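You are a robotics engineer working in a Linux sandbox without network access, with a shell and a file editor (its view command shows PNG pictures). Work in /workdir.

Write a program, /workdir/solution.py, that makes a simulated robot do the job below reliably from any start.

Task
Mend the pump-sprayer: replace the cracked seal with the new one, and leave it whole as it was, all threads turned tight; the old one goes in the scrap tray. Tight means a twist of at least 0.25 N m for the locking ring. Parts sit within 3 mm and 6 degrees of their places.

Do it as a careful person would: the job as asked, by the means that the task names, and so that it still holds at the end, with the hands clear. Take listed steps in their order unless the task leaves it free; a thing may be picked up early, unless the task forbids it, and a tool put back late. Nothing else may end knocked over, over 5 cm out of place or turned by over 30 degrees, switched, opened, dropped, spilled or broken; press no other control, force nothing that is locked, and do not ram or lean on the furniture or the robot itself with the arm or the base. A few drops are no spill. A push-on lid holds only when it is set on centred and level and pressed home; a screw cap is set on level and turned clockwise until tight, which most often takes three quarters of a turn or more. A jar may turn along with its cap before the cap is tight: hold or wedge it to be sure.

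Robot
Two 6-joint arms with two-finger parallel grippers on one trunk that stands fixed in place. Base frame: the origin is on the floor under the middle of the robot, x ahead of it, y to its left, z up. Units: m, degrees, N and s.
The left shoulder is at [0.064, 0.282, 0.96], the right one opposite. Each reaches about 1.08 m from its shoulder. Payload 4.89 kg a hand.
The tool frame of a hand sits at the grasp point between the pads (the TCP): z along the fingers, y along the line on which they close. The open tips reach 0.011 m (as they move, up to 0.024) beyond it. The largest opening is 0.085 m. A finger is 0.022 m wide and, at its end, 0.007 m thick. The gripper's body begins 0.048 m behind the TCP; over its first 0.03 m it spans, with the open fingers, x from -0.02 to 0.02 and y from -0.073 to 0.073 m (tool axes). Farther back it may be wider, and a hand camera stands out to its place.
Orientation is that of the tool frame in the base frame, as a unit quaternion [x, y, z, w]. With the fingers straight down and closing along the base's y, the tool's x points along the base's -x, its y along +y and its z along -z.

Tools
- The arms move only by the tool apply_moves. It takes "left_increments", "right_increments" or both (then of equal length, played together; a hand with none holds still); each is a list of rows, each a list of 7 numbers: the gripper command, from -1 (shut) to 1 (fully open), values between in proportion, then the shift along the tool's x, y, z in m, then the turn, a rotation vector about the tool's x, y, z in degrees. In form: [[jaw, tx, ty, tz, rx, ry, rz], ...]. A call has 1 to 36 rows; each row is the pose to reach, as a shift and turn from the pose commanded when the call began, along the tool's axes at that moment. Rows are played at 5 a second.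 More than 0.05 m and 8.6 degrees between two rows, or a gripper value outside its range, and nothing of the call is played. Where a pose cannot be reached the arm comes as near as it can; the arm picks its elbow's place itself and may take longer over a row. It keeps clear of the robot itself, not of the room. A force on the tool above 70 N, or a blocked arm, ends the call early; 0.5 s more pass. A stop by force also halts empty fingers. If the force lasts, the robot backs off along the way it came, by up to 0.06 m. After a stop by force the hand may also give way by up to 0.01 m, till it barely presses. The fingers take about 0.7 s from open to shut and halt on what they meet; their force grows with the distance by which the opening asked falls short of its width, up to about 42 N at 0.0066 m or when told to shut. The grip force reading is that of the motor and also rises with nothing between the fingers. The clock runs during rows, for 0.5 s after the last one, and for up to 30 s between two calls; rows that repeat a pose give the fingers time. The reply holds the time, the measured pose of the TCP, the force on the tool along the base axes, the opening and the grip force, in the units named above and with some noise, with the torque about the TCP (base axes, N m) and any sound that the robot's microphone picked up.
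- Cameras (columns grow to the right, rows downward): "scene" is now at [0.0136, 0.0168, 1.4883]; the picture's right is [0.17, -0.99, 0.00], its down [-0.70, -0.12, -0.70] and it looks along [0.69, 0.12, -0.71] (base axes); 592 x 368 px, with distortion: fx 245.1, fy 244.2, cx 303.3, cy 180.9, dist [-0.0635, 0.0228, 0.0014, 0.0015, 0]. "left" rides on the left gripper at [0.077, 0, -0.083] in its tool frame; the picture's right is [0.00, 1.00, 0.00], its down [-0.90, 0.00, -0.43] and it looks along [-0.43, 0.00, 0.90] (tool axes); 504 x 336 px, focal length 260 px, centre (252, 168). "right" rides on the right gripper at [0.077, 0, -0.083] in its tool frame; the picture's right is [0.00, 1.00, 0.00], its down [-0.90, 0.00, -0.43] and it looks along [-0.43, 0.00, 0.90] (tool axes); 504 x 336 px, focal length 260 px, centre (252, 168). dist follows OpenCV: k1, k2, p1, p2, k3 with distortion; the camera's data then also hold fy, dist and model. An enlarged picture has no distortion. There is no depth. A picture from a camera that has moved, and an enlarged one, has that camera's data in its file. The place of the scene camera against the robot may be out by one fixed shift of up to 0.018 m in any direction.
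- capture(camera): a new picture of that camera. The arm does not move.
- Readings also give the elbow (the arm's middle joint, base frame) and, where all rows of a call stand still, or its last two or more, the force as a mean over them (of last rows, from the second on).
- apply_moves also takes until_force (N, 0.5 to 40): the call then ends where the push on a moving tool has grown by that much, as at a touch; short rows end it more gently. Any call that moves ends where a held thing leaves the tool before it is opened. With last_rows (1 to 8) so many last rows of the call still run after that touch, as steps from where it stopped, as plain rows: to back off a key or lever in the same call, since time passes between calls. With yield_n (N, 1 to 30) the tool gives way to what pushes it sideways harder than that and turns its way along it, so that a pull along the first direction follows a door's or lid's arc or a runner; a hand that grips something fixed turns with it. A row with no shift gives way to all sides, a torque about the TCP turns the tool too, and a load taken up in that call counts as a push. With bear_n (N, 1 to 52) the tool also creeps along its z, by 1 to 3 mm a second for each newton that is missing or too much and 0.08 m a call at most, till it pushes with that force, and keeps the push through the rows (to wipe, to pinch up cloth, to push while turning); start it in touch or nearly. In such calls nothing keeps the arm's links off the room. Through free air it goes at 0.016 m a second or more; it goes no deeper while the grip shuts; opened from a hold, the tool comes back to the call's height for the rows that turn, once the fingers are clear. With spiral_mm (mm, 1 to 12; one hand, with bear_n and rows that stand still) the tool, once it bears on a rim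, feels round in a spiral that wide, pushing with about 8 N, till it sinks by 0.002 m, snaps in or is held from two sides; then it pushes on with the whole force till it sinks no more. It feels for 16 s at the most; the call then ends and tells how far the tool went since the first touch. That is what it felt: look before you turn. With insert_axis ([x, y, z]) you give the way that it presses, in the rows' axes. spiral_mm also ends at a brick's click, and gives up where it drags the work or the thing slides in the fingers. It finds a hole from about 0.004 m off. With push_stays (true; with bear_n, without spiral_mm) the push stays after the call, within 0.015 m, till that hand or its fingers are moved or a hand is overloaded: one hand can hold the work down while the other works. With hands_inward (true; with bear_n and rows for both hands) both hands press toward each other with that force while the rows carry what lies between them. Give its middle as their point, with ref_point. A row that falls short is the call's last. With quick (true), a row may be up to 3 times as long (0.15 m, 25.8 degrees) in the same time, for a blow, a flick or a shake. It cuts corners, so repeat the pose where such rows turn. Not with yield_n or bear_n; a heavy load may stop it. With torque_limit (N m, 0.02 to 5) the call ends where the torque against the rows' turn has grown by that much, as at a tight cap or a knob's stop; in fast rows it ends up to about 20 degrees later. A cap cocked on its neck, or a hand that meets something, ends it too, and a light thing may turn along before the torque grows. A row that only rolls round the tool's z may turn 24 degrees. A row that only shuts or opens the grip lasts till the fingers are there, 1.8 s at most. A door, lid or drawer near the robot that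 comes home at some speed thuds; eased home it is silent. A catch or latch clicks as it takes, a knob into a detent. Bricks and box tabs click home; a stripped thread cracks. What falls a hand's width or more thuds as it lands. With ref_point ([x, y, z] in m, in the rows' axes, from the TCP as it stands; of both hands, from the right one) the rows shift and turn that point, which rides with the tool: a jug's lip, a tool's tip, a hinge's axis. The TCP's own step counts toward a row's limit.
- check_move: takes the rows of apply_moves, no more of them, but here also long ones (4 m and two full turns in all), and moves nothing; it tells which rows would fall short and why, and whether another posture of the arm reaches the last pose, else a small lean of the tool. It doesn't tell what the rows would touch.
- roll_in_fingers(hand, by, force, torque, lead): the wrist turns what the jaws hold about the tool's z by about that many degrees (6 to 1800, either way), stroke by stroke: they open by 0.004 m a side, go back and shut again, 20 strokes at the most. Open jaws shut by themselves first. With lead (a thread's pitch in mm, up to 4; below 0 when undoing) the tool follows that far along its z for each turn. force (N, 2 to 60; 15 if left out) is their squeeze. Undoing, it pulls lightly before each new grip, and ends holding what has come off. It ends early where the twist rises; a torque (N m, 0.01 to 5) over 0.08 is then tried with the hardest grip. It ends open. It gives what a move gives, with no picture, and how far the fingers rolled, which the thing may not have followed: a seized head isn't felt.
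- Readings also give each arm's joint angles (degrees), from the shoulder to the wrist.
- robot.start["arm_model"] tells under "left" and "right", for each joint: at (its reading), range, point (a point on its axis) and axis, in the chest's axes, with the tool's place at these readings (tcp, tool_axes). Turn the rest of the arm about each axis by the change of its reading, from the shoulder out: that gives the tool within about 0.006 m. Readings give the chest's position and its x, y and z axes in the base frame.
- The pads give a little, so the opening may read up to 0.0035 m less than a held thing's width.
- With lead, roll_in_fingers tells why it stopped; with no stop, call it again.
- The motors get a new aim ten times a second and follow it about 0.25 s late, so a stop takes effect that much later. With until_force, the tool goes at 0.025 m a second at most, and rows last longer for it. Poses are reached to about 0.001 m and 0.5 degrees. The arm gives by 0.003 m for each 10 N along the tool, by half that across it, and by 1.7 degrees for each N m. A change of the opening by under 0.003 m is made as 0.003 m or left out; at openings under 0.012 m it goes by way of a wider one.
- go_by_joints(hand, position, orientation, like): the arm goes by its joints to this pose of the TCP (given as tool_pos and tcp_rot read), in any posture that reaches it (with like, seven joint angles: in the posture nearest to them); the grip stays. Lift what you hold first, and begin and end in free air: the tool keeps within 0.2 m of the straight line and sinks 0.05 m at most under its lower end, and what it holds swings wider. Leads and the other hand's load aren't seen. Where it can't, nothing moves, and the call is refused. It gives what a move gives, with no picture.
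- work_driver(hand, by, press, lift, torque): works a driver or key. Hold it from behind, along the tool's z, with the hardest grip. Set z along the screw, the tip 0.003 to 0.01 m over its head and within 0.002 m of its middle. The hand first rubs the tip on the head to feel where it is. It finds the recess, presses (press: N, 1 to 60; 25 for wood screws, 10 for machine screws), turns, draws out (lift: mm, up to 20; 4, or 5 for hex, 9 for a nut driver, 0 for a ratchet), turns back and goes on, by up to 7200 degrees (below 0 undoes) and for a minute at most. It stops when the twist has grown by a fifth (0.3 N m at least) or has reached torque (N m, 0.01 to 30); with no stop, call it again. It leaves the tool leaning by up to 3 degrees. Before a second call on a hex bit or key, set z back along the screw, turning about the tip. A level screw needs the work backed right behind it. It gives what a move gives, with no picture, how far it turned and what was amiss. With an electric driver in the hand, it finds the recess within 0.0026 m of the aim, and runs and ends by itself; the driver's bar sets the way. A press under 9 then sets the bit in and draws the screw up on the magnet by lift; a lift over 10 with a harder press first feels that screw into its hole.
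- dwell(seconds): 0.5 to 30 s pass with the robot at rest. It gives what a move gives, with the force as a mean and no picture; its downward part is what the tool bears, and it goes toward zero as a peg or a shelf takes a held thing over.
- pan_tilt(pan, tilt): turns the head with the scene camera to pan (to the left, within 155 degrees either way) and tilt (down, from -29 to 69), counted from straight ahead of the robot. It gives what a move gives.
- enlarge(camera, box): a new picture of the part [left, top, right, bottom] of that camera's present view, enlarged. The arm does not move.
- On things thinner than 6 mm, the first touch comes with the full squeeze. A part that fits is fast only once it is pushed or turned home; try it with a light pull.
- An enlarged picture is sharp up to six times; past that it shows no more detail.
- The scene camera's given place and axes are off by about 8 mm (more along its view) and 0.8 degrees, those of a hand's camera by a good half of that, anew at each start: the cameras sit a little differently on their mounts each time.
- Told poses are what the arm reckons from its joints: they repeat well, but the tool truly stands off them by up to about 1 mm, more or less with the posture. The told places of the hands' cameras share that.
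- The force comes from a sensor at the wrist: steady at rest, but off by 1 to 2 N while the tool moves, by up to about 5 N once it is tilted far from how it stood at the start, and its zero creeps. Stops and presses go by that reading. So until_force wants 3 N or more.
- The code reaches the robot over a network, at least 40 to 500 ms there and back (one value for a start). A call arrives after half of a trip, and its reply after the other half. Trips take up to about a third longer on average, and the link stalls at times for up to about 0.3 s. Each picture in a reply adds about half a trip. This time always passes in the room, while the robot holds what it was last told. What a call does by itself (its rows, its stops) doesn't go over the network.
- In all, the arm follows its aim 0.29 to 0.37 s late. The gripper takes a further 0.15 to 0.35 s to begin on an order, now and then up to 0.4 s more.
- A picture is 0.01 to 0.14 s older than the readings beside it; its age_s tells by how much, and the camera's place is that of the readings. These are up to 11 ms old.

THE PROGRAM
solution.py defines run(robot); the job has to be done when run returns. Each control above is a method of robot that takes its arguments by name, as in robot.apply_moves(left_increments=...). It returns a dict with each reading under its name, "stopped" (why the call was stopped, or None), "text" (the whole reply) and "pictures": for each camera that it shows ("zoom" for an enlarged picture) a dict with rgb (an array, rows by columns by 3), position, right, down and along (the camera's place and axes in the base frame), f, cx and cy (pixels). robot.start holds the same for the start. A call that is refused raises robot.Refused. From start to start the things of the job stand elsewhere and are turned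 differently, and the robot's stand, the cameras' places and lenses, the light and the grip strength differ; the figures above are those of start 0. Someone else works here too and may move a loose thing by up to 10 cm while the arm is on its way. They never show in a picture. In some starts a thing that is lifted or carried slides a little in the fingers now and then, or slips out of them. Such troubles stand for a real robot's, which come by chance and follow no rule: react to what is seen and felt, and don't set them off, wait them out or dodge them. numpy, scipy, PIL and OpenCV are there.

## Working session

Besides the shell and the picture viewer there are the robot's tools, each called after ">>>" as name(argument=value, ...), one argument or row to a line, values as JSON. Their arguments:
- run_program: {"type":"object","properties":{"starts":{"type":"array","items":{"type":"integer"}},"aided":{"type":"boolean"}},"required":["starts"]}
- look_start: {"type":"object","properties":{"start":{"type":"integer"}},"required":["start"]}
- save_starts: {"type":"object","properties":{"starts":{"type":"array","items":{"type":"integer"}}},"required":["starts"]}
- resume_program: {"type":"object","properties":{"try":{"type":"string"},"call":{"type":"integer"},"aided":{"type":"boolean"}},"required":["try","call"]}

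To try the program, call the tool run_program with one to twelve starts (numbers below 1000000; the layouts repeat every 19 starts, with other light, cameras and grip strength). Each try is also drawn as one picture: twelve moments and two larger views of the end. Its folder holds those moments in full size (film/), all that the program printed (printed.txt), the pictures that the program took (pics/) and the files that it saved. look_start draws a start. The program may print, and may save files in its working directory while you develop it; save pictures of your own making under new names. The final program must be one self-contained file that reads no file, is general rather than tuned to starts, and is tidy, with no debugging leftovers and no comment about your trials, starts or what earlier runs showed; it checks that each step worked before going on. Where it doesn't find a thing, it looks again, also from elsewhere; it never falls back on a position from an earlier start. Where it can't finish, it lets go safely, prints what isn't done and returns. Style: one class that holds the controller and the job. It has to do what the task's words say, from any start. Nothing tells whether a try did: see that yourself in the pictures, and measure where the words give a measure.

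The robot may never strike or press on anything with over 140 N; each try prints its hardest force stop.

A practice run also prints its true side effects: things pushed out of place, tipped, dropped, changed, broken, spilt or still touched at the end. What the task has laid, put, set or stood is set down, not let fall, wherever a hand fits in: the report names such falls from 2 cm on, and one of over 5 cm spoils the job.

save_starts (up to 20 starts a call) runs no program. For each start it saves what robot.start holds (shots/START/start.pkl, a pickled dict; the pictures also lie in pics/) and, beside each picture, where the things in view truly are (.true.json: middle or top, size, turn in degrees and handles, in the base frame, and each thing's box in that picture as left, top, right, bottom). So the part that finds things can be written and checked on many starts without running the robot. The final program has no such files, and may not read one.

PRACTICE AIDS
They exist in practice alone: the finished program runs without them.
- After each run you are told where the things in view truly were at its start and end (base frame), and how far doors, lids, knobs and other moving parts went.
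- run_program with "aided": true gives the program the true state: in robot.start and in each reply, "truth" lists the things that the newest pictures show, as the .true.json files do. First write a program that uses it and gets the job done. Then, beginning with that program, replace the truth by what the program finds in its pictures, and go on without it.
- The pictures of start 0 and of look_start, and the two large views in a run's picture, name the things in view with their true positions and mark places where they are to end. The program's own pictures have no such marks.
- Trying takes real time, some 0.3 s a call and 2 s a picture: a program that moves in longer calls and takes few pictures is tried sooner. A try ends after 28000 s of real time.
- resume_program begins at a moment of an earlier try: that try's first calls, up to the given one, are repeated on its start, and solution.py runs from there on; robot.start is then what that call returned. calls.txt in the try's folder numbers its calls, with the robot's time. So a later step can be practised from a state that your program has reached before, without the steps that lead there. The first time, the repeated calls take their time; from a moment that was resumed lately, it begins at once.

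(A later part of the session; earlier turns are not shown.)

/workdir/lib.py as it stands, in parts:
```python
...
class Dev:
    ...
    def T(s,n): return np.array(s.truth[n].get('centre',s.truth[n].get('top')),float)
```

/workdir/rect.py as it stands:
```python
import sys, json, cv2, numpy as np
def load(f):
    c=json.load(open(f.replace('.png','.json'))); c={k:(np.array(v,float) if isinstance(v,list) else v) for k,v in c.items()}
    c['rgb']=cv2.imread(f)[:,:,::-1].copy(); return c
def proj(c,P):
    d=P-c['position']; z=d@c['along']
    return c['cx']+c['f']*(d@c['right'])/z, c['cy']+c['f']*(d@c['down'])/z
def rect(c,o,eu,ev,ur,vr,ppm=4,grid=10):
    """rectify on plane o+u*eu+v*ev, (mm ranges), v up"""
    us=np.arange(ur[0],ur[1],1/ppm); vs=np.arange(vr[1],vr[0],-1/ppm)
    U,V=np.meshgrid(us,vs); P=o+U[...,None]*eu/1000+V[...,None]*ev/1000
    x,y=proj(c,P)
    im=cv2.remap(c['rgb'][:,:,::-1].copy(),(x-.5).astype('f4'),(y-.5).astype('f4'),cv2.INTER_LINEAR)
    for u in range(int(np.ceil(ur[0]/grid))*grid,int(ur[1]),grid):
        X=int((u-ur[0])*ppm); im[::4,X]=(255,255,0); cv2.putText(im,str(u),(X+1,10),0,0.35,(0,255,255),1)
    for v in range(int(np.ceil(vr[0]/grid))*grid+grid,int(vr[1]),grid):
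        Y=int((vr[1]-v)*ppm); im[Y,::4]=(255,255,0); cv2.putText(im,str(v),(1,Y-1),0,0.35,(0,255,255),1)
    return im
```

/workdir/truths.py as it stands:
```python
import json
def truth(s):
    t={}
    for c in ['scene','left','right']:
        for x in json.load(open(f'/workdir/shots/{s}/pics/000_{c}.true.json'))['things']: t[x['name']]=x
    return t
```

View /workdir/tmp/a.png

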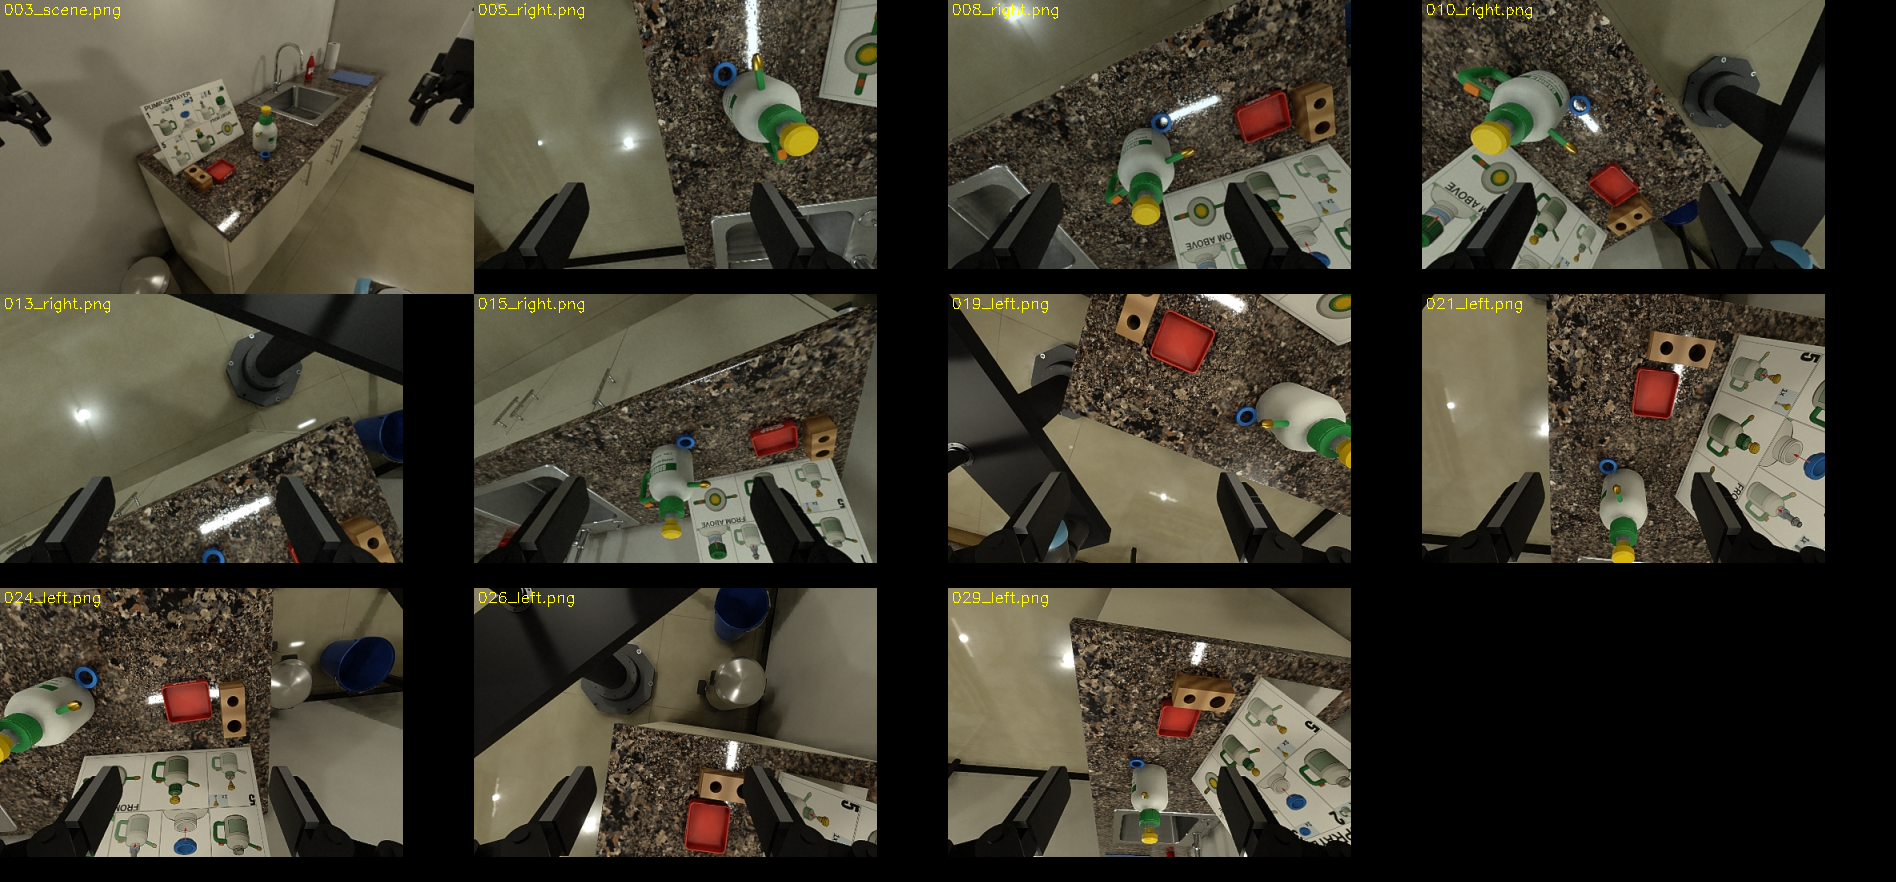

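```bash
cd /workdir; cat > t_cal.py <<'EOF'
import pickle, glob, cv2, numpy as np, itertools, time
from scipy.optimize import least_squares
from scipy.spatial.transform import Rotation as Rot
np.set_printoptions(precision=3, suppress=True, linewidth=200)
def axes(p):
    M=np.column_stack([p['right'],p['down'],p['along']]); u,_,v=np.linalg.svd(M); return u@v
def feats(p):
    g=cv2.cvtColor(p['rgb'],cv2.COLOR_RGB2GRAY); g=cv2.normalize(np.sqrt(g.astype('f4')),None,0,255,cv2.NORM_MINMAX).astype('u1')
    k,d=cv2.SIFT_create(3000,contrastThreshold=0.015,enable_precise_upscale=True).detectAndCompute(g,None)
    uv=np.array([q.pt for q in k])+0.5
    return np.column_stack([(uv[:,0]-p['cx'])/p['f'],(uv[:,1]-p['cy'])/p['f'],np.ones(len(uv))]),d
def calib(pics,slopes=True,verbose=False):
    F=[feats(p) for p in pics]; pairs=[]
    for i,j in itertools.combinations(range(len(pics)),2):
        m=[a for a,b in cv2.BFMatcher().knnMatch(F[i][1],F[j][1],k=2) if a.distance<0.8*b.distance]
        if len(m)<15: continue
        A=F[i][0][[a.queryIdx for a in m]]; B=F[j][0][[a.trainIdx for a in m]]
        H,ok=cv2.findHomography(A[:,:2],B[:,:2],cv2.RANSAC,1.2/260)
        if H is None or ok.sum()<15: continue
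        ok=ok.ravel()>0; pairs.append((i,j,A[ok],B[ok]))
    if verbose: print([(i,j,len(A)) for i,j,A,B in pairs])
    M=[axes(p) for p in pics]; c0=np.mean([p['position'] for p in pics],0)
    def res(x):
        dR=Rot.from_rotvec(x[3:6]).as_matrix(); n=np.array([x[7],x[8],1]); out=[]
        def hit(i,A):
            o=pics[i]['position']+M[i]@x[:3]; d=A@(M[i]@dR).T
            return (o+d*((x[6]+n[:2]@c0[:2]-n@o)/(d@n))[:,None])[:,:2]
        for i,j,A,B in pairs: out.append(((hit(i,A)-hit(j,B))/0.0007).ravel()*min(1,np.sqrt(60/len(A))))
        return np.concatenate(out+[x[:3]/0.005,x[3:6]/0.01,x[7:]/(0.001 if slopes else 1e-6)])
    s=least_squares(res,[0,0,0,0,0,0,0.9,0,0],loss='soft_l1',x_scale=0.001)
    return s.x,np.median(np.abs(s.fun))*0.7
if __name__=='__main__':
  for f in sorted(glob.glob('runs/014*/survey.pkl')):
    log,truth,_=pickle.load(open(f,'rb'))
    for h in('right','left'):
        pics=[p for hh,p,r,c in log if hh==h]; t=time.time()
        x,e=calib(pics,verbose=True)
        print(f[5:-11],h,'t',x[:3]*1000,'r',np.degrees(x[3:6]),'z',round(x[6],4),'slope',np.degrees(x[7:]),'e',round(e,2),round(time.time()-t,1))
        r,p=[(r,p) for hh,p,r,c in log if hh==h][1]
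        R=Rot.from_quat(r[h+'_tcp_rot']).as_matrix(); print('    mount',R.T@(p['position']-r[h+'_tool_pos'])*1000,'-> tool dt',R.T@axes(p)@x[:3]*1000,p['f'])
EOF
python3 t_cal.py
```

```text
[(0, 1, 276), (0, 2, 148), (0, 3, 98), (0, 4, 75), (1, 2, 316), (1, 3, 201), (1, 4, 221), (2, 3, 170), (2, 4, 84), (3, 4, 101)]
014_start13 right t [ 1.653 -3.003 10.214] r [ 0.168  0.629 -0.182] z 0.9115 slope [-0.073  0.071] e 0.16 0.5
    mount [ 76.846   0.142 -84.905] -> tool dt [-1.686  1.64  10.514] 259.5
[(0, 1, 261), (0, 2, 165), (0, 3, 143), (0, 4, 93), (1, 2, 266), (1, 3, 172), (1, 4, 158), (2, 3, 148), (2, 4, 125), (3, 4, 113)]
014_start13 left t [ 4.371 -3.641 -0.086] r [-0.327 -0.446  0.037] z 0.9099 slope [0.05  0.077] e 0.13 0.4
    mount [ 77.374  -0.099 -83.698] -> tool dt [3.33  4.365 1.492] 259.5
[(0, 1, 507), (0, 2, 266), (0, 3, 601), (0, 4, 228), (1, 2, 408), (1, 3, 443), (1, 4, 457), (2, 3, 234), (2, 4, 148), (3, 4, 278)]
014_start14 right t [-1.131  0.287 -0.378] r [-0.007 -0.245  0.428] z 0.912 slope [0.101 0.121] e 0.1 0.9
    mount [ 77.219  -0.013 -84.795] -> tool dt [-0.096 -1.13  -0.465] 259.5
[(0, 1, 491), (0, 2, 251), (0, 3, 228), (0, 4, 140), (1, 2, 474), (1, 3, 297), (1, 4, 304), (2, 3, 353), (2, 4, 200), (3, 4, 199)]
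014_start14 left t [-0.915  2.931 -1.293] r [ 0.036 -0.081  0.603] z 0.9101 slope [0.054 0.108] e 0.11 0.8
    mount [ 77.598  -0.012 -83.353] -> tool dt [-2.089 -0.913 -2.43 ] 259.5
[(0, 1, 292), (0, 2, 95), (0, 3, 94), (0, 4, 54), (1, 2, 306), (1, 3, 210), (1, 4, 276), (2, 3, 161), (2, 4, 73), (3, 4, 98)]
014_start17 right t [2.668 1.717 2.098] r [-0.334  0.421 -0.269] z 0.9125 slope [-0.052  0.09 ] e 0.18 0.5
    mount [ 77.043   0.287 -84.95 ] -> tool dt [-2.448  2.672  1.158] 259.5
[(0, 1, 144), (0, 2, 93), (0, 3, 146), (0, 4, 86), (1, 2, 167), (1, 3, 131), (1, 4, 97), (2, 3, 161), (2, 4, 79), (3, 4, 102)]
014_start17 left t [ 2.037 -3.295  3.961] r [-0.195  0.259  0.177] z 0.9111 slope [-0.251  0.139] e 0.18 0.3
    mount [ 77.607   0.004 -83.456] -> tool dt [1.268 2.028 4.997] 259.5
[(0, 1, 243), (0, 2, 88), (0, 3, 100), (0, 4, 37), (1, 2, 231), (1, 3, 198), (1, 4, 192), (2, 3, 117), (2, 4, 44), (3, 4, 73)]
014_start3 right t [-2.351 -0.336  6.215] r [-0.074 -0.243 -0.277] z 0.9119 slope [-0.057  0.035] e 0.17 0.4
    mount [ 76.883   0.27  -84.757] -> tool dt [-2.38  -2.362  5.746] 259.5
[(0, 1, 347), (0, 2, 174), (0, 3, 217), (0, 4, 164), (1, 2, 368), (1, 3, 213), (1, 4, 185), (2, 3, 209), (2, 4, 125), (3, 4, 189)]
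014_start3 left t [-0.477  2.982  6.13 ] r [-0.027 -0.523  0.003] z 0.9098 slope [-0.102  0.008] e 0.14 0.8
    mount [ 77.11    0.372 -83.508] -> tool dt [-5.327 -0.479  4.253] 259.5
[(0, 1, 654), (0, 2, 317), (0, 3, 356), (0, 4, 183), (1, 2, 504), (1, 3, 488), (1, 4, 622), (2, 3, 284), (2, 4, 161), (3, 4, 228)]
014_start7 right t [  0.136  -1.167 -11.459] r [-0.374 -0.522 -0.135] z 0.9131 slope [-0.044 -0.07 ] e 0.11 0.8
    mount [ 77.013  -0.042 -84.666] -> tool dt [ 5.999  0.134 -9.833] 259.5
[(0, 1, 567), (0, 2, 299), (0, 3, 320), (0, 4, 232), (1, 2, 425), (1, 3, 205), (1, 4, 230), (2, 3, 304), (2, 4, 174), (3, 4, 269)]
014_start7 left t [-1.937  2.156  6.632] r [-0.281 -0.103  0.193] z 0.9098 slope [-0.029  0.004] e 0.1 0.9
    mount [ 77.527  -0.311 -83.349] -> tool dt [-4.797 -1.942  5.06 ] 259.5
[(0, 1, 310), (0, 2, 130), (0, 3, 153), (0, 4, 68), (1, 2, 260), (1, 3, 332), (1, 4, 341), (2, 3, 146), (2, 4, 60), (3, 4, 120)]
014_start8 right t [-2.413 -2.396 -1.41 ] r [-0.231 -0.011 -0.207] z 0.9118 slope [ 0.055 -0.038] e 0.14 0.5
    mount [ 76.879   0.39  -84.359] -> tool dt [ 2.777 -2.404 -0.236] 259.5
[(0, 1, 454), (0, 2, 281), (0, 3, 309), (0, 4, 209), (1, 2, 417), (1, 3, 192), (1, 4, 158), (2, 3, 320), (2, 4, 198), (3, 4, 237)]
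014_start8 left t [-4.775  2.262  0.167] r [-0.072 -0.018  0.138] z 0.9107 slope [-0.031  0.008] e 0.12 0.9
    mount [ 76.862   0.581 -83.446] -> tool dt [-2.099 -4.783 -0.817] 259.5
```

>>> run_program(
  starts=[0],
  aided=true,
)

```text
start 0: the program ran to its end; ended at 45 s after 25 calls; force stops 0; side effects: none; picture: runs/015_start0/film.png
truly, at the start (base frame, m): pump sprayer tank middle [0.627, 0.055, 0.985], turned -60.0 degrees; new seal middle [0.535, 0.038, 0.917], turned 116.0 degrees; pump barrel middle [0.625, 0.058, 1.036], turned -60.0 degrees; pump plunger middle [0.625, 0.058, 1.069], turned -60.0 degrees; locking ring middle [0.625, 0.058, 1.061], turned -60.0 degrees; scrap top [0.411, 0.131, 0.914], turned -67.0 degrees; parts block middle [0.497, 0.257, 0.935], turned -45.0 degrees; scrap tray middle [0.411, 0.131, 0.922], turned -67.0 degrees; leaflet middle [0.766, 0.321, 1.043], turned -41.0 degrees
truly, at the end (base frame, m): pump sprayer tank middle [0.627, 0.055, 0.985], turned -60.0 degrees; new seal middle [0.535, 0.038, 0.917], turned 116.0 degrees; pump barrel middle [0.625, 0.058, 1.036], turned -60.0 degrees; pump plunger middle [0.625, 0.058, 1.069], turned -60.0 degrees; locking ring middle [0.625, 0.058, 1.061], turned -60.0 degrees; scrap top [0.411, 0.131, 0.914], turned -67.0 degrees; parts block middle [0.497, 0.257, 0.935], turned -45.0 degrees
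```

```bash
cd /workdir; cat > t_dim.py <<'EOF'
from t_cal import *
from rect import *
log,truth,_=pickle.load(open('runs/015_start0/survey.pkl','rb'))
X={h:calib([p for hh,p,r,c in log if hh==h])[0] for h in('left','right')}
def cl(f,h):
    c=load(f); M=axes(c); x=X[h]; c['position']=c['position']+M@x[:3]-np.array([0,0,x[6]-.91]); M=M@Rot.from_rotvec(x[3:6]).as_matrix()
    c['right'],c['down'],c['along']=M.T; return c
if __name__=='__main__':
    print(X)
    a=np.radians(-60); eu=np.array([np.cos(a),np.sin(a),0]); up=np.array([0,0,1.])
    A=rect(cl('runs/005_start0/pics/007_zoom.png','right'),np.array([.625,.058,1.02]),eu,up,(-35,35),(0,105),8,5)
    B=rect(cl('runs/005_start0/pics/011_zoom.png','right'),np.array([.625,.058,1.1045]),eu,up,(-35,35),(-5,100),8,5)
    c=load('runs/009_start0/pics/135_zoom.png'); v=np.array([.6255,.056,0])-c['position']; v[2]=0; v/=np.linalg.norm(v)
    C=rect(c,np.array([.6255,.056,1.0817]),np.cross(v,up),up,(-45,25),(-5,100),8,5)
    cv2.imwrite('tmp/a.png',np.hstack([A,B,C]))
EOF
python3 t_dim.py
```

```text
{'left': array([-0.003, -0.004,  0.002,  0.003, -0.002,  0.004,  0.909,  0.002, -0.003]), 'right': array([-0.001,  0.001,  0.005, -0.009, -0.001,  0.002,  0.911,  0.   , -0.001])}
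```

View /workdir/tmp/a.png

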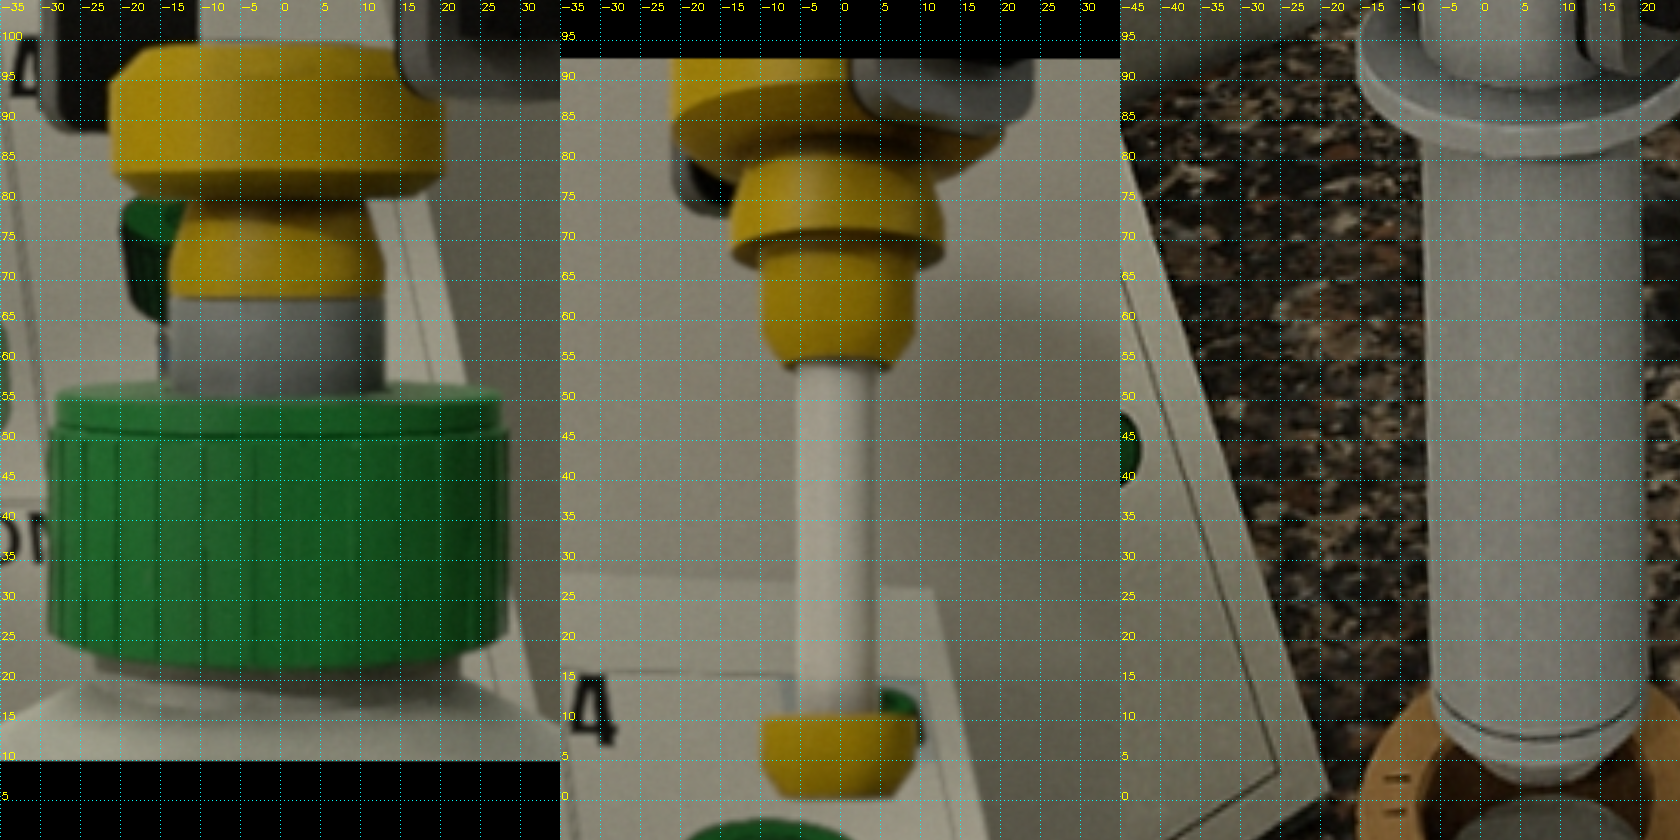

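```bash
cd /workdir; cat > t_col.py <<'EOF'
import os,pickle,cv2,numpy as np
from truths import truth
np.set_printoptions(precision=2, suppress=True, linewidth=200)
import json
from collections import defaultdict
S=defaultdict(list)
for s in os.listdir('shots'):
    d=pickle.load(open(f'shots/{s}/start.pkl','rb'))
    for c,p in d['pictures'].items():
        hsv=cv2.cvtColor(cv2.GaussianBlur(p['rgb'].astype('f4')/255,(0,0),0.7),cv2.COLOR_RGB2HSV); H,Sa,V=hsv.transpose(2,0,1); H=np.where(H>300,H-360,H)
        for t in json.load(open(f'shots/{s}/pics/000_{c}.true.json'))['things']:
            l,tp,r,b=t['box']; m=np.zeros(H.shape,bool); m[tp:b,l:r]=1
            rule={'new seal':(H>180)&(H<250)&(Sa>.4),'pump plunger':(H>35)&(H<70)&(Sa>.55),'locking ring':(H>90)&(H<170)&(Sa>.35),'scrap tray':(H<18)&(Sa>.55),'parts block':(H>15)&(H<45)&(Sa>.4)&(V>.2),'pump sprayer tank':(Sa<.3)&(V>.4)}.get(t['name'])
            if rule is None: continue
            m=cv2.erode((m&rule).astype('u1'),np.ones((3,3)))>0
            if m.sum()>25: S[t['name']].append(np.r_[np.percentile(H[m],[10,50,90]),np.percentile(Sa[m],[10,50,90]),np.percentile(V[m],[10,50,90])])
for k,v in S.items():
    v=np.array(v); print(k,len(v)); print('  min',v.min(0)); print('  med',np.median(v,0)); print('  max',v.max(0))
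EOF
python3 t_col.py
```

```text
Traceback (most recent call last):
  File "/workdir/t_col.py", line 12, in <module>
    l,tp,r,b=t['box']; m=np.zeros(H.shape,bool); m[tp:b,l:r]=1
             ~^^^^^^^
KeyError: 'box'
```

```bash
cd /workdir; ls; echo; cat lib.py; echo ------; cat t_cal.py; echo ------; cat t_col.py; echo -----; cat rect.py; cat truths.py; cat sheet.py
```

```text
e1.py
e10.py
e2.py
e3.py
e4.py
e5.py
e6.py
e7.py
e8.py
e9.py
lib.py
pics
rect.py
runs
sheet.py
shots
solution.py
start0
t_cal.py
t_col.py
t_dim.py
tmp
truths.py

import numpy as np, pickle
from scipy.spatial.transform import Rotation as Rot, Slerp
np.set_printoptions(precision=4, suppress=True, linewidth=200)
UP=np.array([0,0,1.0])
def hdir(a): a=np.radians(a); return np.array([np.cos(a),np.sin(a),0.0])
def ori(az,tilt=0.0):
    """camera side toward azimuth az; tilt>0 leans the fingers away from the camera side (hand behind), <0 toward it"""
    x=hdir(az); z=-UP; y=np.cross(z,x)
    return np.column_stack([x,y,z])@Rot.from_euler('y',-tilt,degrees=True).as_matrix()
class Dev:
    def __init__(s,robot):
        s.r=robot; s.last=robot.start; s.truth={}
        s.note(robot.start)
        s.cmd={h:s.pose(h) for h in('left','right')}
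        s.w={h:(0.085 if s.last[h+'_finger_force']<5 and s.last[h+'_gripper_width']>0.08 else (0.0 if s.last[h+'_finger_force']>5 else s.last[h+'_gripper_width'])) for h in('left','right')}
    def note(s,r):
        if 'left_tool_pos' in r: s.last=r
        t=r.get('truth')
        if t:
            for x in (t['things'] if isinstance(t,dict) else t): s.truth[x['name']]=x
        return r
    def pose(s,h): return np.array(s.last[h+'_tool_pos'],float),Rot.from_quat(s.last[h+'_tcp_rot']).as_matrix()
    def show(s,h,tag='',extra=True):
        r=s.last; p,R=s.pose(h)
        ex=[l for l in r['text'].split('\n') if not l.startswith(('left_','right_','chest','head pan','clock','left joints','right joints'))] if extra else ''
        print(f"{r['clock']:6.1f} {tag:14s} {h[0]} p{p} dcmd{(p-s.cmd[h][0])*1000} F{r[h+'_contact_force']} T{r[h+'_ft_torque']} w{r[h+'_gripper_width']} g{r[h+'_finger_force']} {r['stopped'] or ''} {ex or ''}")
    def rows(s,h,way,step=0.04,astep=8.0,w=None,hold=0):
        p0,R0=s.cmd[h]; rows=[]; p,R=p0,R0
        if w is not None: s.w[h]=w
        jaw=float(np.clip(s.w[h]/0.0425-1,-1,1))
        poses=[]
        for q,Q in way:
            q=p if q is None else np.array(q,float); Q=R if Q is None else Q
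            rv=Rot.from_matrix(R.T@Q).as_rotvec()
            n=max(1,int(np.ceil(max(np.linalg.norm(q-p)/step,np.degrees(np.linalg.norm(rv))/astep)-1e-9)))
            for i in range(1,n+1): poses.append((p+(q-p)*i/n,R@Rot.from_rotvec(rv*i/n).as_matrix()))
            p,R=q,Q
        poses+=[poses[-1]]*hold
        return jaw,poses
    def move(s,h,p=None,R=None,w=None,step=0.04,astep=8.0,hold=0,tag=None,way=None,**kw):
        jaw,poses=s.rows(h,way or [(p,R)],step,astep,w,hold)
        while poses:
            ch,poses=poses[:36],poses[36:]
            p0,R0=s.cmd[h]
            rows=[[jaw,*map(float,R0.T@(q-p0)),*map(float,Rot.from_matrix(R0.T@Q).as_rotvec(degrees=True))] for q,Q in ch]
            r=s.note(s.r.apply_moves(**{h+'_increments':rows},**kw))
            s.cmd[h]=ch[-1]
            if r['stopped'] or kw.get('bear_n') or kw.get('yield_n'):
                if tag: s.show(h,tag); tag=None
                s.cmd[h]=s.pose(h); 
                if r['stopped']: break
        if tag: s.show(h,tag)
        return r
    def rel(s,h,d,**kw): return s.move(h,s.cmd[h][0]+np.array(d),**kw)
    def grip(s,h,w,tag=None): return s.move(h,w=w,hold=2,tag=tag)
    def cap(s,c): return s.note(s.r.capture(camera=c))['pictures'][c]
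    def zoom(s,c,pic,P,size):
        d=np.array(P)-pic['position']; z=d@pic['along']
        u=pic['cx']+pic['f']*(d@pic['right'])/z; v=pic['cy']+pic['f']*(d@pic['down'])/z; r=pic['f']*size/2/z
        H,W=pic['rgb'].shape[:2]
        box=[int(max(0,u-1.5*r)),int(max(0,v-r)),int(min(W,u+1.5*r)),int(min(H,v+r))]
        return s.note(s.r.enlarge(camera=c,box=box))['pictures']['zoom']
    def T(s,n): return np.array(s.truth[n].get('centre',s.truth[n].get('top')),float)
------
import pickle, glob, cv2, numpy as np, itertools, time
from scipy.optimize import least_squares
from scipy.spatial.transform import Rotation as Rot
np.set_printoptions(precision=3, suppress=True, linewidth=200)
def axes(p):
    M=np.column_stack([p['right'],p['down'],p['along']]); u,_,v=np.linalg.svd(M); return u@v
def feats(p):
    g=cv2.cvtColor(p['rgb'],cv2.COLOR_RGB2GRAY); g=cv2.normalize(np.sqrt(g.astype('f4')),None,0,255,cv2.NORM_MINMAX).astype('u1')
    k,d=cv2.SIFT_create(3000,contrastThreshold=0.015,enable_precise_upscale=True).detectAndCompute(g,None)
    uv=np.array([q.pt for q in k])+0.5
    return np.column_stack([(uv[:,0]-p['cx'])/p['f'],(uv[:,1]-p['cy'])/p['f'],np.ones(len(uv))]),d
def calib(pics,slopes=True,verbose=False):
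    F=[feats(p) for p in pics]; pairs=[]
    for i,j in itertools.combinations(range(len(pics)),2):
        m=[a for a,b in cv2.BFMatcher().knnMatch(F[i][1],F[j][1],k=2) if a.distance<0.8*b.distance]
        if len(m)<15: continue
        A=F[i][0][[a.queryIdx for a in m]]; B=F[j][0][[a.trainIdx for a in m]]
        H,ok=cv2.findHomography(A[:,:2],B[:,:2],cv2.RANSAC,1.2/260)
        if H is None or ok.sum()<15: continue
        ok=ok.ravel()>0; pairs.append((i,j,A[ok],B[ok]))
    if verbose: print([(i,j,len(A)) for i,j,A,B in pairs])
    M=[axes(p) for p in pics]; c0=np.mean([p['position'] for p in pics],0)
    def res(x):
        dR=Rot.from_rotvec(x[3:6]).as_matrix(); n=np.array([x[7],x[8],1]); out=[]
        def hit(i,A):
            o=pics[i]['position']+M[i]@x[:3]; d=A@(M[i]@dR).T
            return (o+d*((x[6]+n[:2]@c0[:2]-n@o)/(d@n))[:,None])[:,:2]
        for i,j,A,B in pairs: out.append(((hit(i,A)-hit(j,B))/0.0007).ravel()*min(1,np.sqrt(60/len(A))))
        return np.concatenate(out+[x[:3]/0.005,x[3:6]/0.01,x[7:]/(0.001 if slopes else 1e-6)])
    s=least_squares(res,[0,0,0,0,0,0,0.9,0,0],loss='soft_l1',x_scale=0.001)
    return s.x,np.median(np.abs(s.fun))*0.7
if __name__=='__main__':
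  for f in sorted(glob.glob('runs/014*/survey.pkl')):
    log,truth,_=pickle.load(open(f,'rb'))
    for h in('right','left'):
        pics=[p for hh,p,r,c in log if hh==h]; t=time.time()
        x,e=calib(pics,verbose=True)
        print(f[5:-11],h,'t',x[:3]*1000,'r',np.degrees(x[3:6]),'z',round(x[6],4),'slope',np.degrees(x[7:]),'e',round(e,2),round(time.time()-t,1))
        r,p=[(r,p) for hh,p,r,c in log if hh==h][1]
        R=Rot.from_quat(r[h+'_tcp_rot']).as_matrix(); print('    mount',R.T@(p['position']-r[h+'_tool_pos'])*1000,'-> tool dt',R.T@axes(p)@x[:3]*1000,p['f'])
------
import os,pickle,cv2,numpy as np
from truths import truth
np.set_printoptions(precision=2, suppress=True, linewidth=200)
import json
from collections import defaultdict
S=defaultdict(list)
for s in os.listdir('shots'):
    d=pickle.load(open(f'shots/{s}/start.pkl','rb'))
    for c,p in d['pictures'].items():
        hsv=cv2.cvtColor(cv2.GaussianBlur(p['rgb'].astype('f4')/255,(0,0),0.7),cv2.COLOR_RGB2HSV); H,Sa,V=hsv.transpose(2,0,1); H=np.where(H>300,H-360,H)
        for t in json.load(open(f'shots/{s}/pics/000_{c}.true.json'))['things']:
            l,tp,r,b=t['box']; m=np.zeros(H.shape,bool); m[tp:b,l:r]=1
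            rule={'new seal':(H>180)&(H<250)&(Sa>.4),'pump plunger':(H>35)&(H<70)&(Sa>.55),'locking ring':(H>90)&(H<170)&(Sa>.35),'scrap tray':(H<18)&(Sa>.55),'parts block':(H>15)&(H<45)&(Sa>.4)&(V>.2),'pump sprayer tank':(Sa<.3)&(V>.4)}.get(t['name'])
            if rule is None: continue
            m=cv2.erode((m&rule).astype('u1'),np.ones((3,3)))>0
            if m.sum()>25: S[t['name']].append(np.r_[np.percentile(H[m],[10,50,90]),np.percentile(Sa[m],[10,50,90]),np.percentile(V[m],[10,50,90])])
for k,v in S.items():
    v=np.array(v); print(k,len(v)); print('  min',v.min(0)); print('  med',np.median(v,0)); print('  max',v.max(0))
-----
import sys, json, cv2, numpy as np
def load(f):
    c=json.load(open(f.replace('.png','.json'))); c={k:(np.array(v,float) if isinstance(v,list) else v) for k,v in c.items()}
    c['rgb']=cv2.imread(f)[:,:,::-1].copy(); return c
def proj(c,P):
    d=P-c['position']; z=d@c['along']
    return c['cx']+c['f']*(d@c['right'])/z, c['cy']+c['f']*(d@c['down'])/z
def rect(c,o,eu,ev,ur,vr,ppm=4,grid=10):
    """rectify on plane o+u*eu+v*ev, (mm ranges), v up"""
    us=np.arange(ur[0],ur[1],1/ppm); vs=np.arange(vr[1],vr[0],-1/ppm)
    U,V=np.meshgrid(us,vs); P=o+U[...,None]*eu/1000+V[...,None]*ev/1000
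    x,y=proj(c,P)
    im=cv2.remap(c['rgb'][:,:,::-1].copy(),(x-.5).astype('f4'),(y-.5).astype('f4'),cv2.INTER_LINEAR)
    for u in range(int(np.ceil(ur[0]/grid))*grid,int(ur[1]),grid):
        X=int((u-ur[0])*ppm); im[::4,X]=(255,255,0); cv2.putText(im,str(u),(X+1,10),0,0.35,(0,255,255),1)
    for v in range(int(np.ceil(vr[0]/grid))*grid+grid,int(vr[1]),grid):
        Y=int((vr[1]-v)*ppm); im[Y,::4]=(255,255,0); cv2.putText(im,str(v),(1,Y-1),0,0.35,(0,255,255),1)
    return im
import json
def truth(s):
    t={}
    for c in ['scene','left','right']:
        for x in json.load(open(f'/workdir/shots/{s}/pics/000_{c}.true.json'))['things']: t[x['name']]=x
    return t
import sys, cv2, numpy as np
def sheet(ims,cols,labels=None):
    h=max(i.shape[0] for i in ims); w=max(i.shape[1] for i in ims)
    out=[]
    for k,i in enumerate(ims):
        o=np.zeros((h,w,3),np.uint8); o[:i.shape[0],:i.shape[1]]=i
        if labels: cv2.putText(o,labels[k],(3,14),0,0.5,(0,255,255),1)
        out.append(o)
    while len(out)%cols: out.append(np.zeros_like(out[0]))
    return np.vstack([np.hstack(out[i:i+cols]) for i in range(0,len(out),cols)])
if __name__=='__main__':
    out,cols,scale=sys.argv[1],int(sys.argv[2]),float(sys.argv[3])
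    fs=sys.argv[4:]
    ims=[cv2.resize(cv2.imread(f),None,fx=scale,fy=scale,interpolation=cv2.INTER_AREA if scale<1 else cv2.INTER_CUBIC) for f in fs]
    cv2.imwrite(out,sheet(ims,cols,[f.split('/')[-1] if len(set(f.rsplit('/',1)[0] for f in fs))==1 else f.replace('runs/','').replace('pics/','') for f in fs]))
```

View /workdir/start0/pics/000_scene.png

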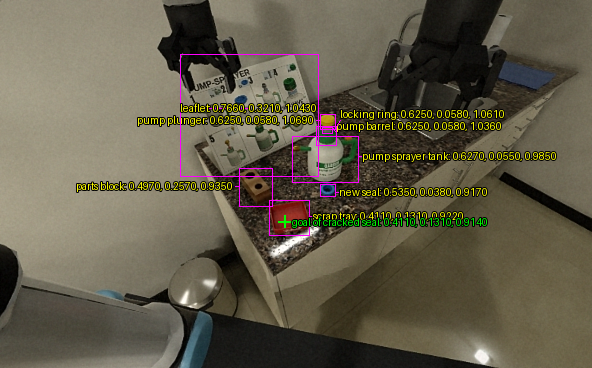

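```bash
cd /workdir; sed -i "s/            l,tp,r,b=t\['box'\]/            if 'box' not in t: continue\n            l,tp,r,b=t['box']/" t_col.py; python3 t_col.py; cat e10.py; ls runs; ls runs/014_start3 runs/014_start3/pics; python3 - <<'E'
from truths import truth
import json
print(json.dumps(truth(0),indent=0)[:3500].replace('\n',' '))
E
```

```text
pump sprayer tank 92
  min [27.83 33.57 38.8   0.03  0.04  0.06  0.42  0.47  0.55]
  med [42.59 47.04 54.27  0.11  0.14  0.17  0.46  0.55  0.69]
  max [128.39 144.11 152.56   0.26   0.28   0.29   0.59   0.76   1.  ]
pump plunger 76
  min [41.7  43.44 44.48  0.64  0.69  0.83  0.2   0.3   0.34]
  med [45.71 47.79 48.98  0.78  0.88  0.96  0.4   0.68  0.8 ]
  max [53.73 57.75 60.09  0.89  0.95  0.99  0.62  0.99  1.  ]
locking ring 84
  min [111.61 116.08 120.81   0.45   0.57   0.62   0.1    0.12   0.14]
  med [122.38 126.19 129.25   0.55   0.68   0.73   0.23   0.28   0.39]
  max [132.83 134.67 137.99   0.71   0.82   0.87   0.36   0.45   0.66]
scrap tray 88
  min [1.9  2.65 3.45 0.57 0.62 0.82 0.13 0.19 0.25]
  med [3.72 5.36 6.21 0.69 0.75 0.91 0.35 0.52 0.64]
  max [5.84 7.29 8.13 0.82 0.87 0.96 0.52 0.76 0.88]
parts block 81
  min [24.1  26.09 28.07  0.41  0.43  0.62  0.22  0.24  0.27]
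  med [28.78 30.77 32.22  0.47  0.54  0.73  0.28  0.49  0.61]
  max [32.11 35.45 36.87  0.6   0.72  0.81  0.42  0.73  0.81]
new seal 79
  min [208.5  209.68 212.21   0.5    0.54   0.63   0.05   0.19   0.25]
  med [210.87 212.   217.15   0.63   0.69   0.88   0.22   0.44   0.59]
  max [213.75 215.17 226.24   0.76   0.81   0.97   0.49   0.83   0.93]
def run(robot):
    d=Dev(robot)
    base={'left':np.array([.06,.42,0]),'right':np.array([.06,-.42,0])}
    park={'left':np.array([.36,.42,1.30]),'right':np.array([.36,-.42,1.30])}
    for h in park: d.move(h,park[h],ori(180))
    d.cap('scene')
    c=d.T('locking ring'); c[2]=0
    log=[]
    for h in('right','left'):
        v=c-base[h]; dist=np.linalg.norm(v); a=np.degrees(np.arctan2(v[1],v[0])); v/=dist
        P=base[h]+v*min(dist,0.64)
        for dr,z,da,t in((0,1.27,-75,0),(0,1.27,0,0),(0,1.27,75,0),(-0.14,1.25,0,-25),(-0.2,1.22,0,20)):
            d.move(h,P+v*dr+UP*z,ori(a+180+da,t),hold=2)
            r=d.last; pic=d.cap(h)
            log.append((h,pic,{k:x for k,x in r.items() if k!='pictures'},d.cmd[h]))
        d.move(h,park[h],ori(180))
    pickle.dump((log,d.truth,robot.start['arm_model']),open('survey.pkl','wb'))
002_start16
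004_start0
005_start0
006_start0
007_start0
008_start0
009_start0
010_start0
011_start0
012_start0
013_start0
014_start13
014_start14
014_start17
014_start3
014_start7
014_start8
015_start0
runs/014_start3:
calls.txt
film
film.png
pics
printed.txt
solution.py
survey.pkl

runs/014_start3/pics:
000_left.json
000_left.png
000_right.json
000_right.png
000_scene.json
000_scene.png
003_scene.json
003_scene.png
005_right.json
005_right.png
008_right.json
008_right.png
010_right.json
010_right.png
013_right.json
013_right.png
015_right.json
015_right.png
019_left.json
019_left.png
021_left.json
021_left.png
024_left.json
024_left.png
026_left.json
026_left.png
029_left.json
029_left.png
{ "pump sprayer tank": { "name": "pump sprayer tank", "centre": [ 0.627, 0.055, 0.985 ], "size": [ 0.222, 0.11, 0.15 ], "yaw": -60.0, "tilt": 0, "foot_top_z": [ 0.91, 1.06 ], "box": [ 283, 189, 410, 269 ] }, "new seal": { "name": "new seal", "centre": [ 0.535, 0.038, 0.917 ], "size": [ 0.045, 0.045, 0.014 ], "yaw": 116.0, "tilt": 0, "foot_top_z": [ 0.91, 0.924 ], "box": [ 312, 163, 336, 185 ] }, "pump barrel": { "name": "pump barrel", "centre": [ 0.625, 0.058, 1.036 ], "size": [ 0.043, 0.043, 0.104 ], "yaw": -60.0, "tilt": 0, "foot_top_z": [ 0.984, 1.088 ], "box": [ 345, 264, 356, 278 ] }, "pump plunger": { "name": "pump plunger", "centre": [ 0.625, 0.058, 1.069 ], "size": [ 0.042, 0.042, 0.098 ], "yaw": -60.0, "tilt": 0, "foot_top_z": [ 1.02, 1.118 ], "box": [ 347, 270, 370, 301 ] }, "locking ring": { "name": "locking ring", "centre": [ 0.625, 0.058, 1.061 ], "size": [ 0.057, 0.057, 0.03 ], "yaw": -60.0, "tilt": 0, "foot_top_z": [ 1.046, 1.076 ], "box": [ 331, 243, 354, 282 ] }, "scrap": { "name": "scrap", "top": [ 0.411, 0.131, 0.914 ], "size": [ 0.094, 0.079 ], "yaw": -67.0 }, "parts block": {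 "name": "parts block", "centre": [ 0.497, 0.257, 0.935 ], "size": [ 0.048, 0.11, 0.05 ], "yaw": -45.0, "tilt": 0, "foot_top_z": [ 0.91, 0.96 ], "box": [ 413, 127, 483, 192 ] }, "scrap tray": { "name": "scrap tray", "centre": [ 0.411, 0.131, 0.922 ], "size": [ 0.1, 0.085, 0.025 ], "yaw": -67.0, "tilt": 0, "foot_top_z": [ 0.91, 0.935 ], "box": [ 352, 77, 422, 144 ] }, "leaflet": { "name": "leaflet", "centre": [ 0.766, 0.321, 1.043 ], "size": [ 0.42, 0.193, 0.265 ], "yaw": -41.0, "tilt": 0, "foot_top_z": [ 0.91, 1.175 ], "box": [ 337, 177, 504, 336 ] } }
```

```bash
cd /workdir; python3 sheet.py tmp/a.png 4 0.8 $(ls runs/014_start3/pics/*.png | head -16)
```

```text
(no output)
```

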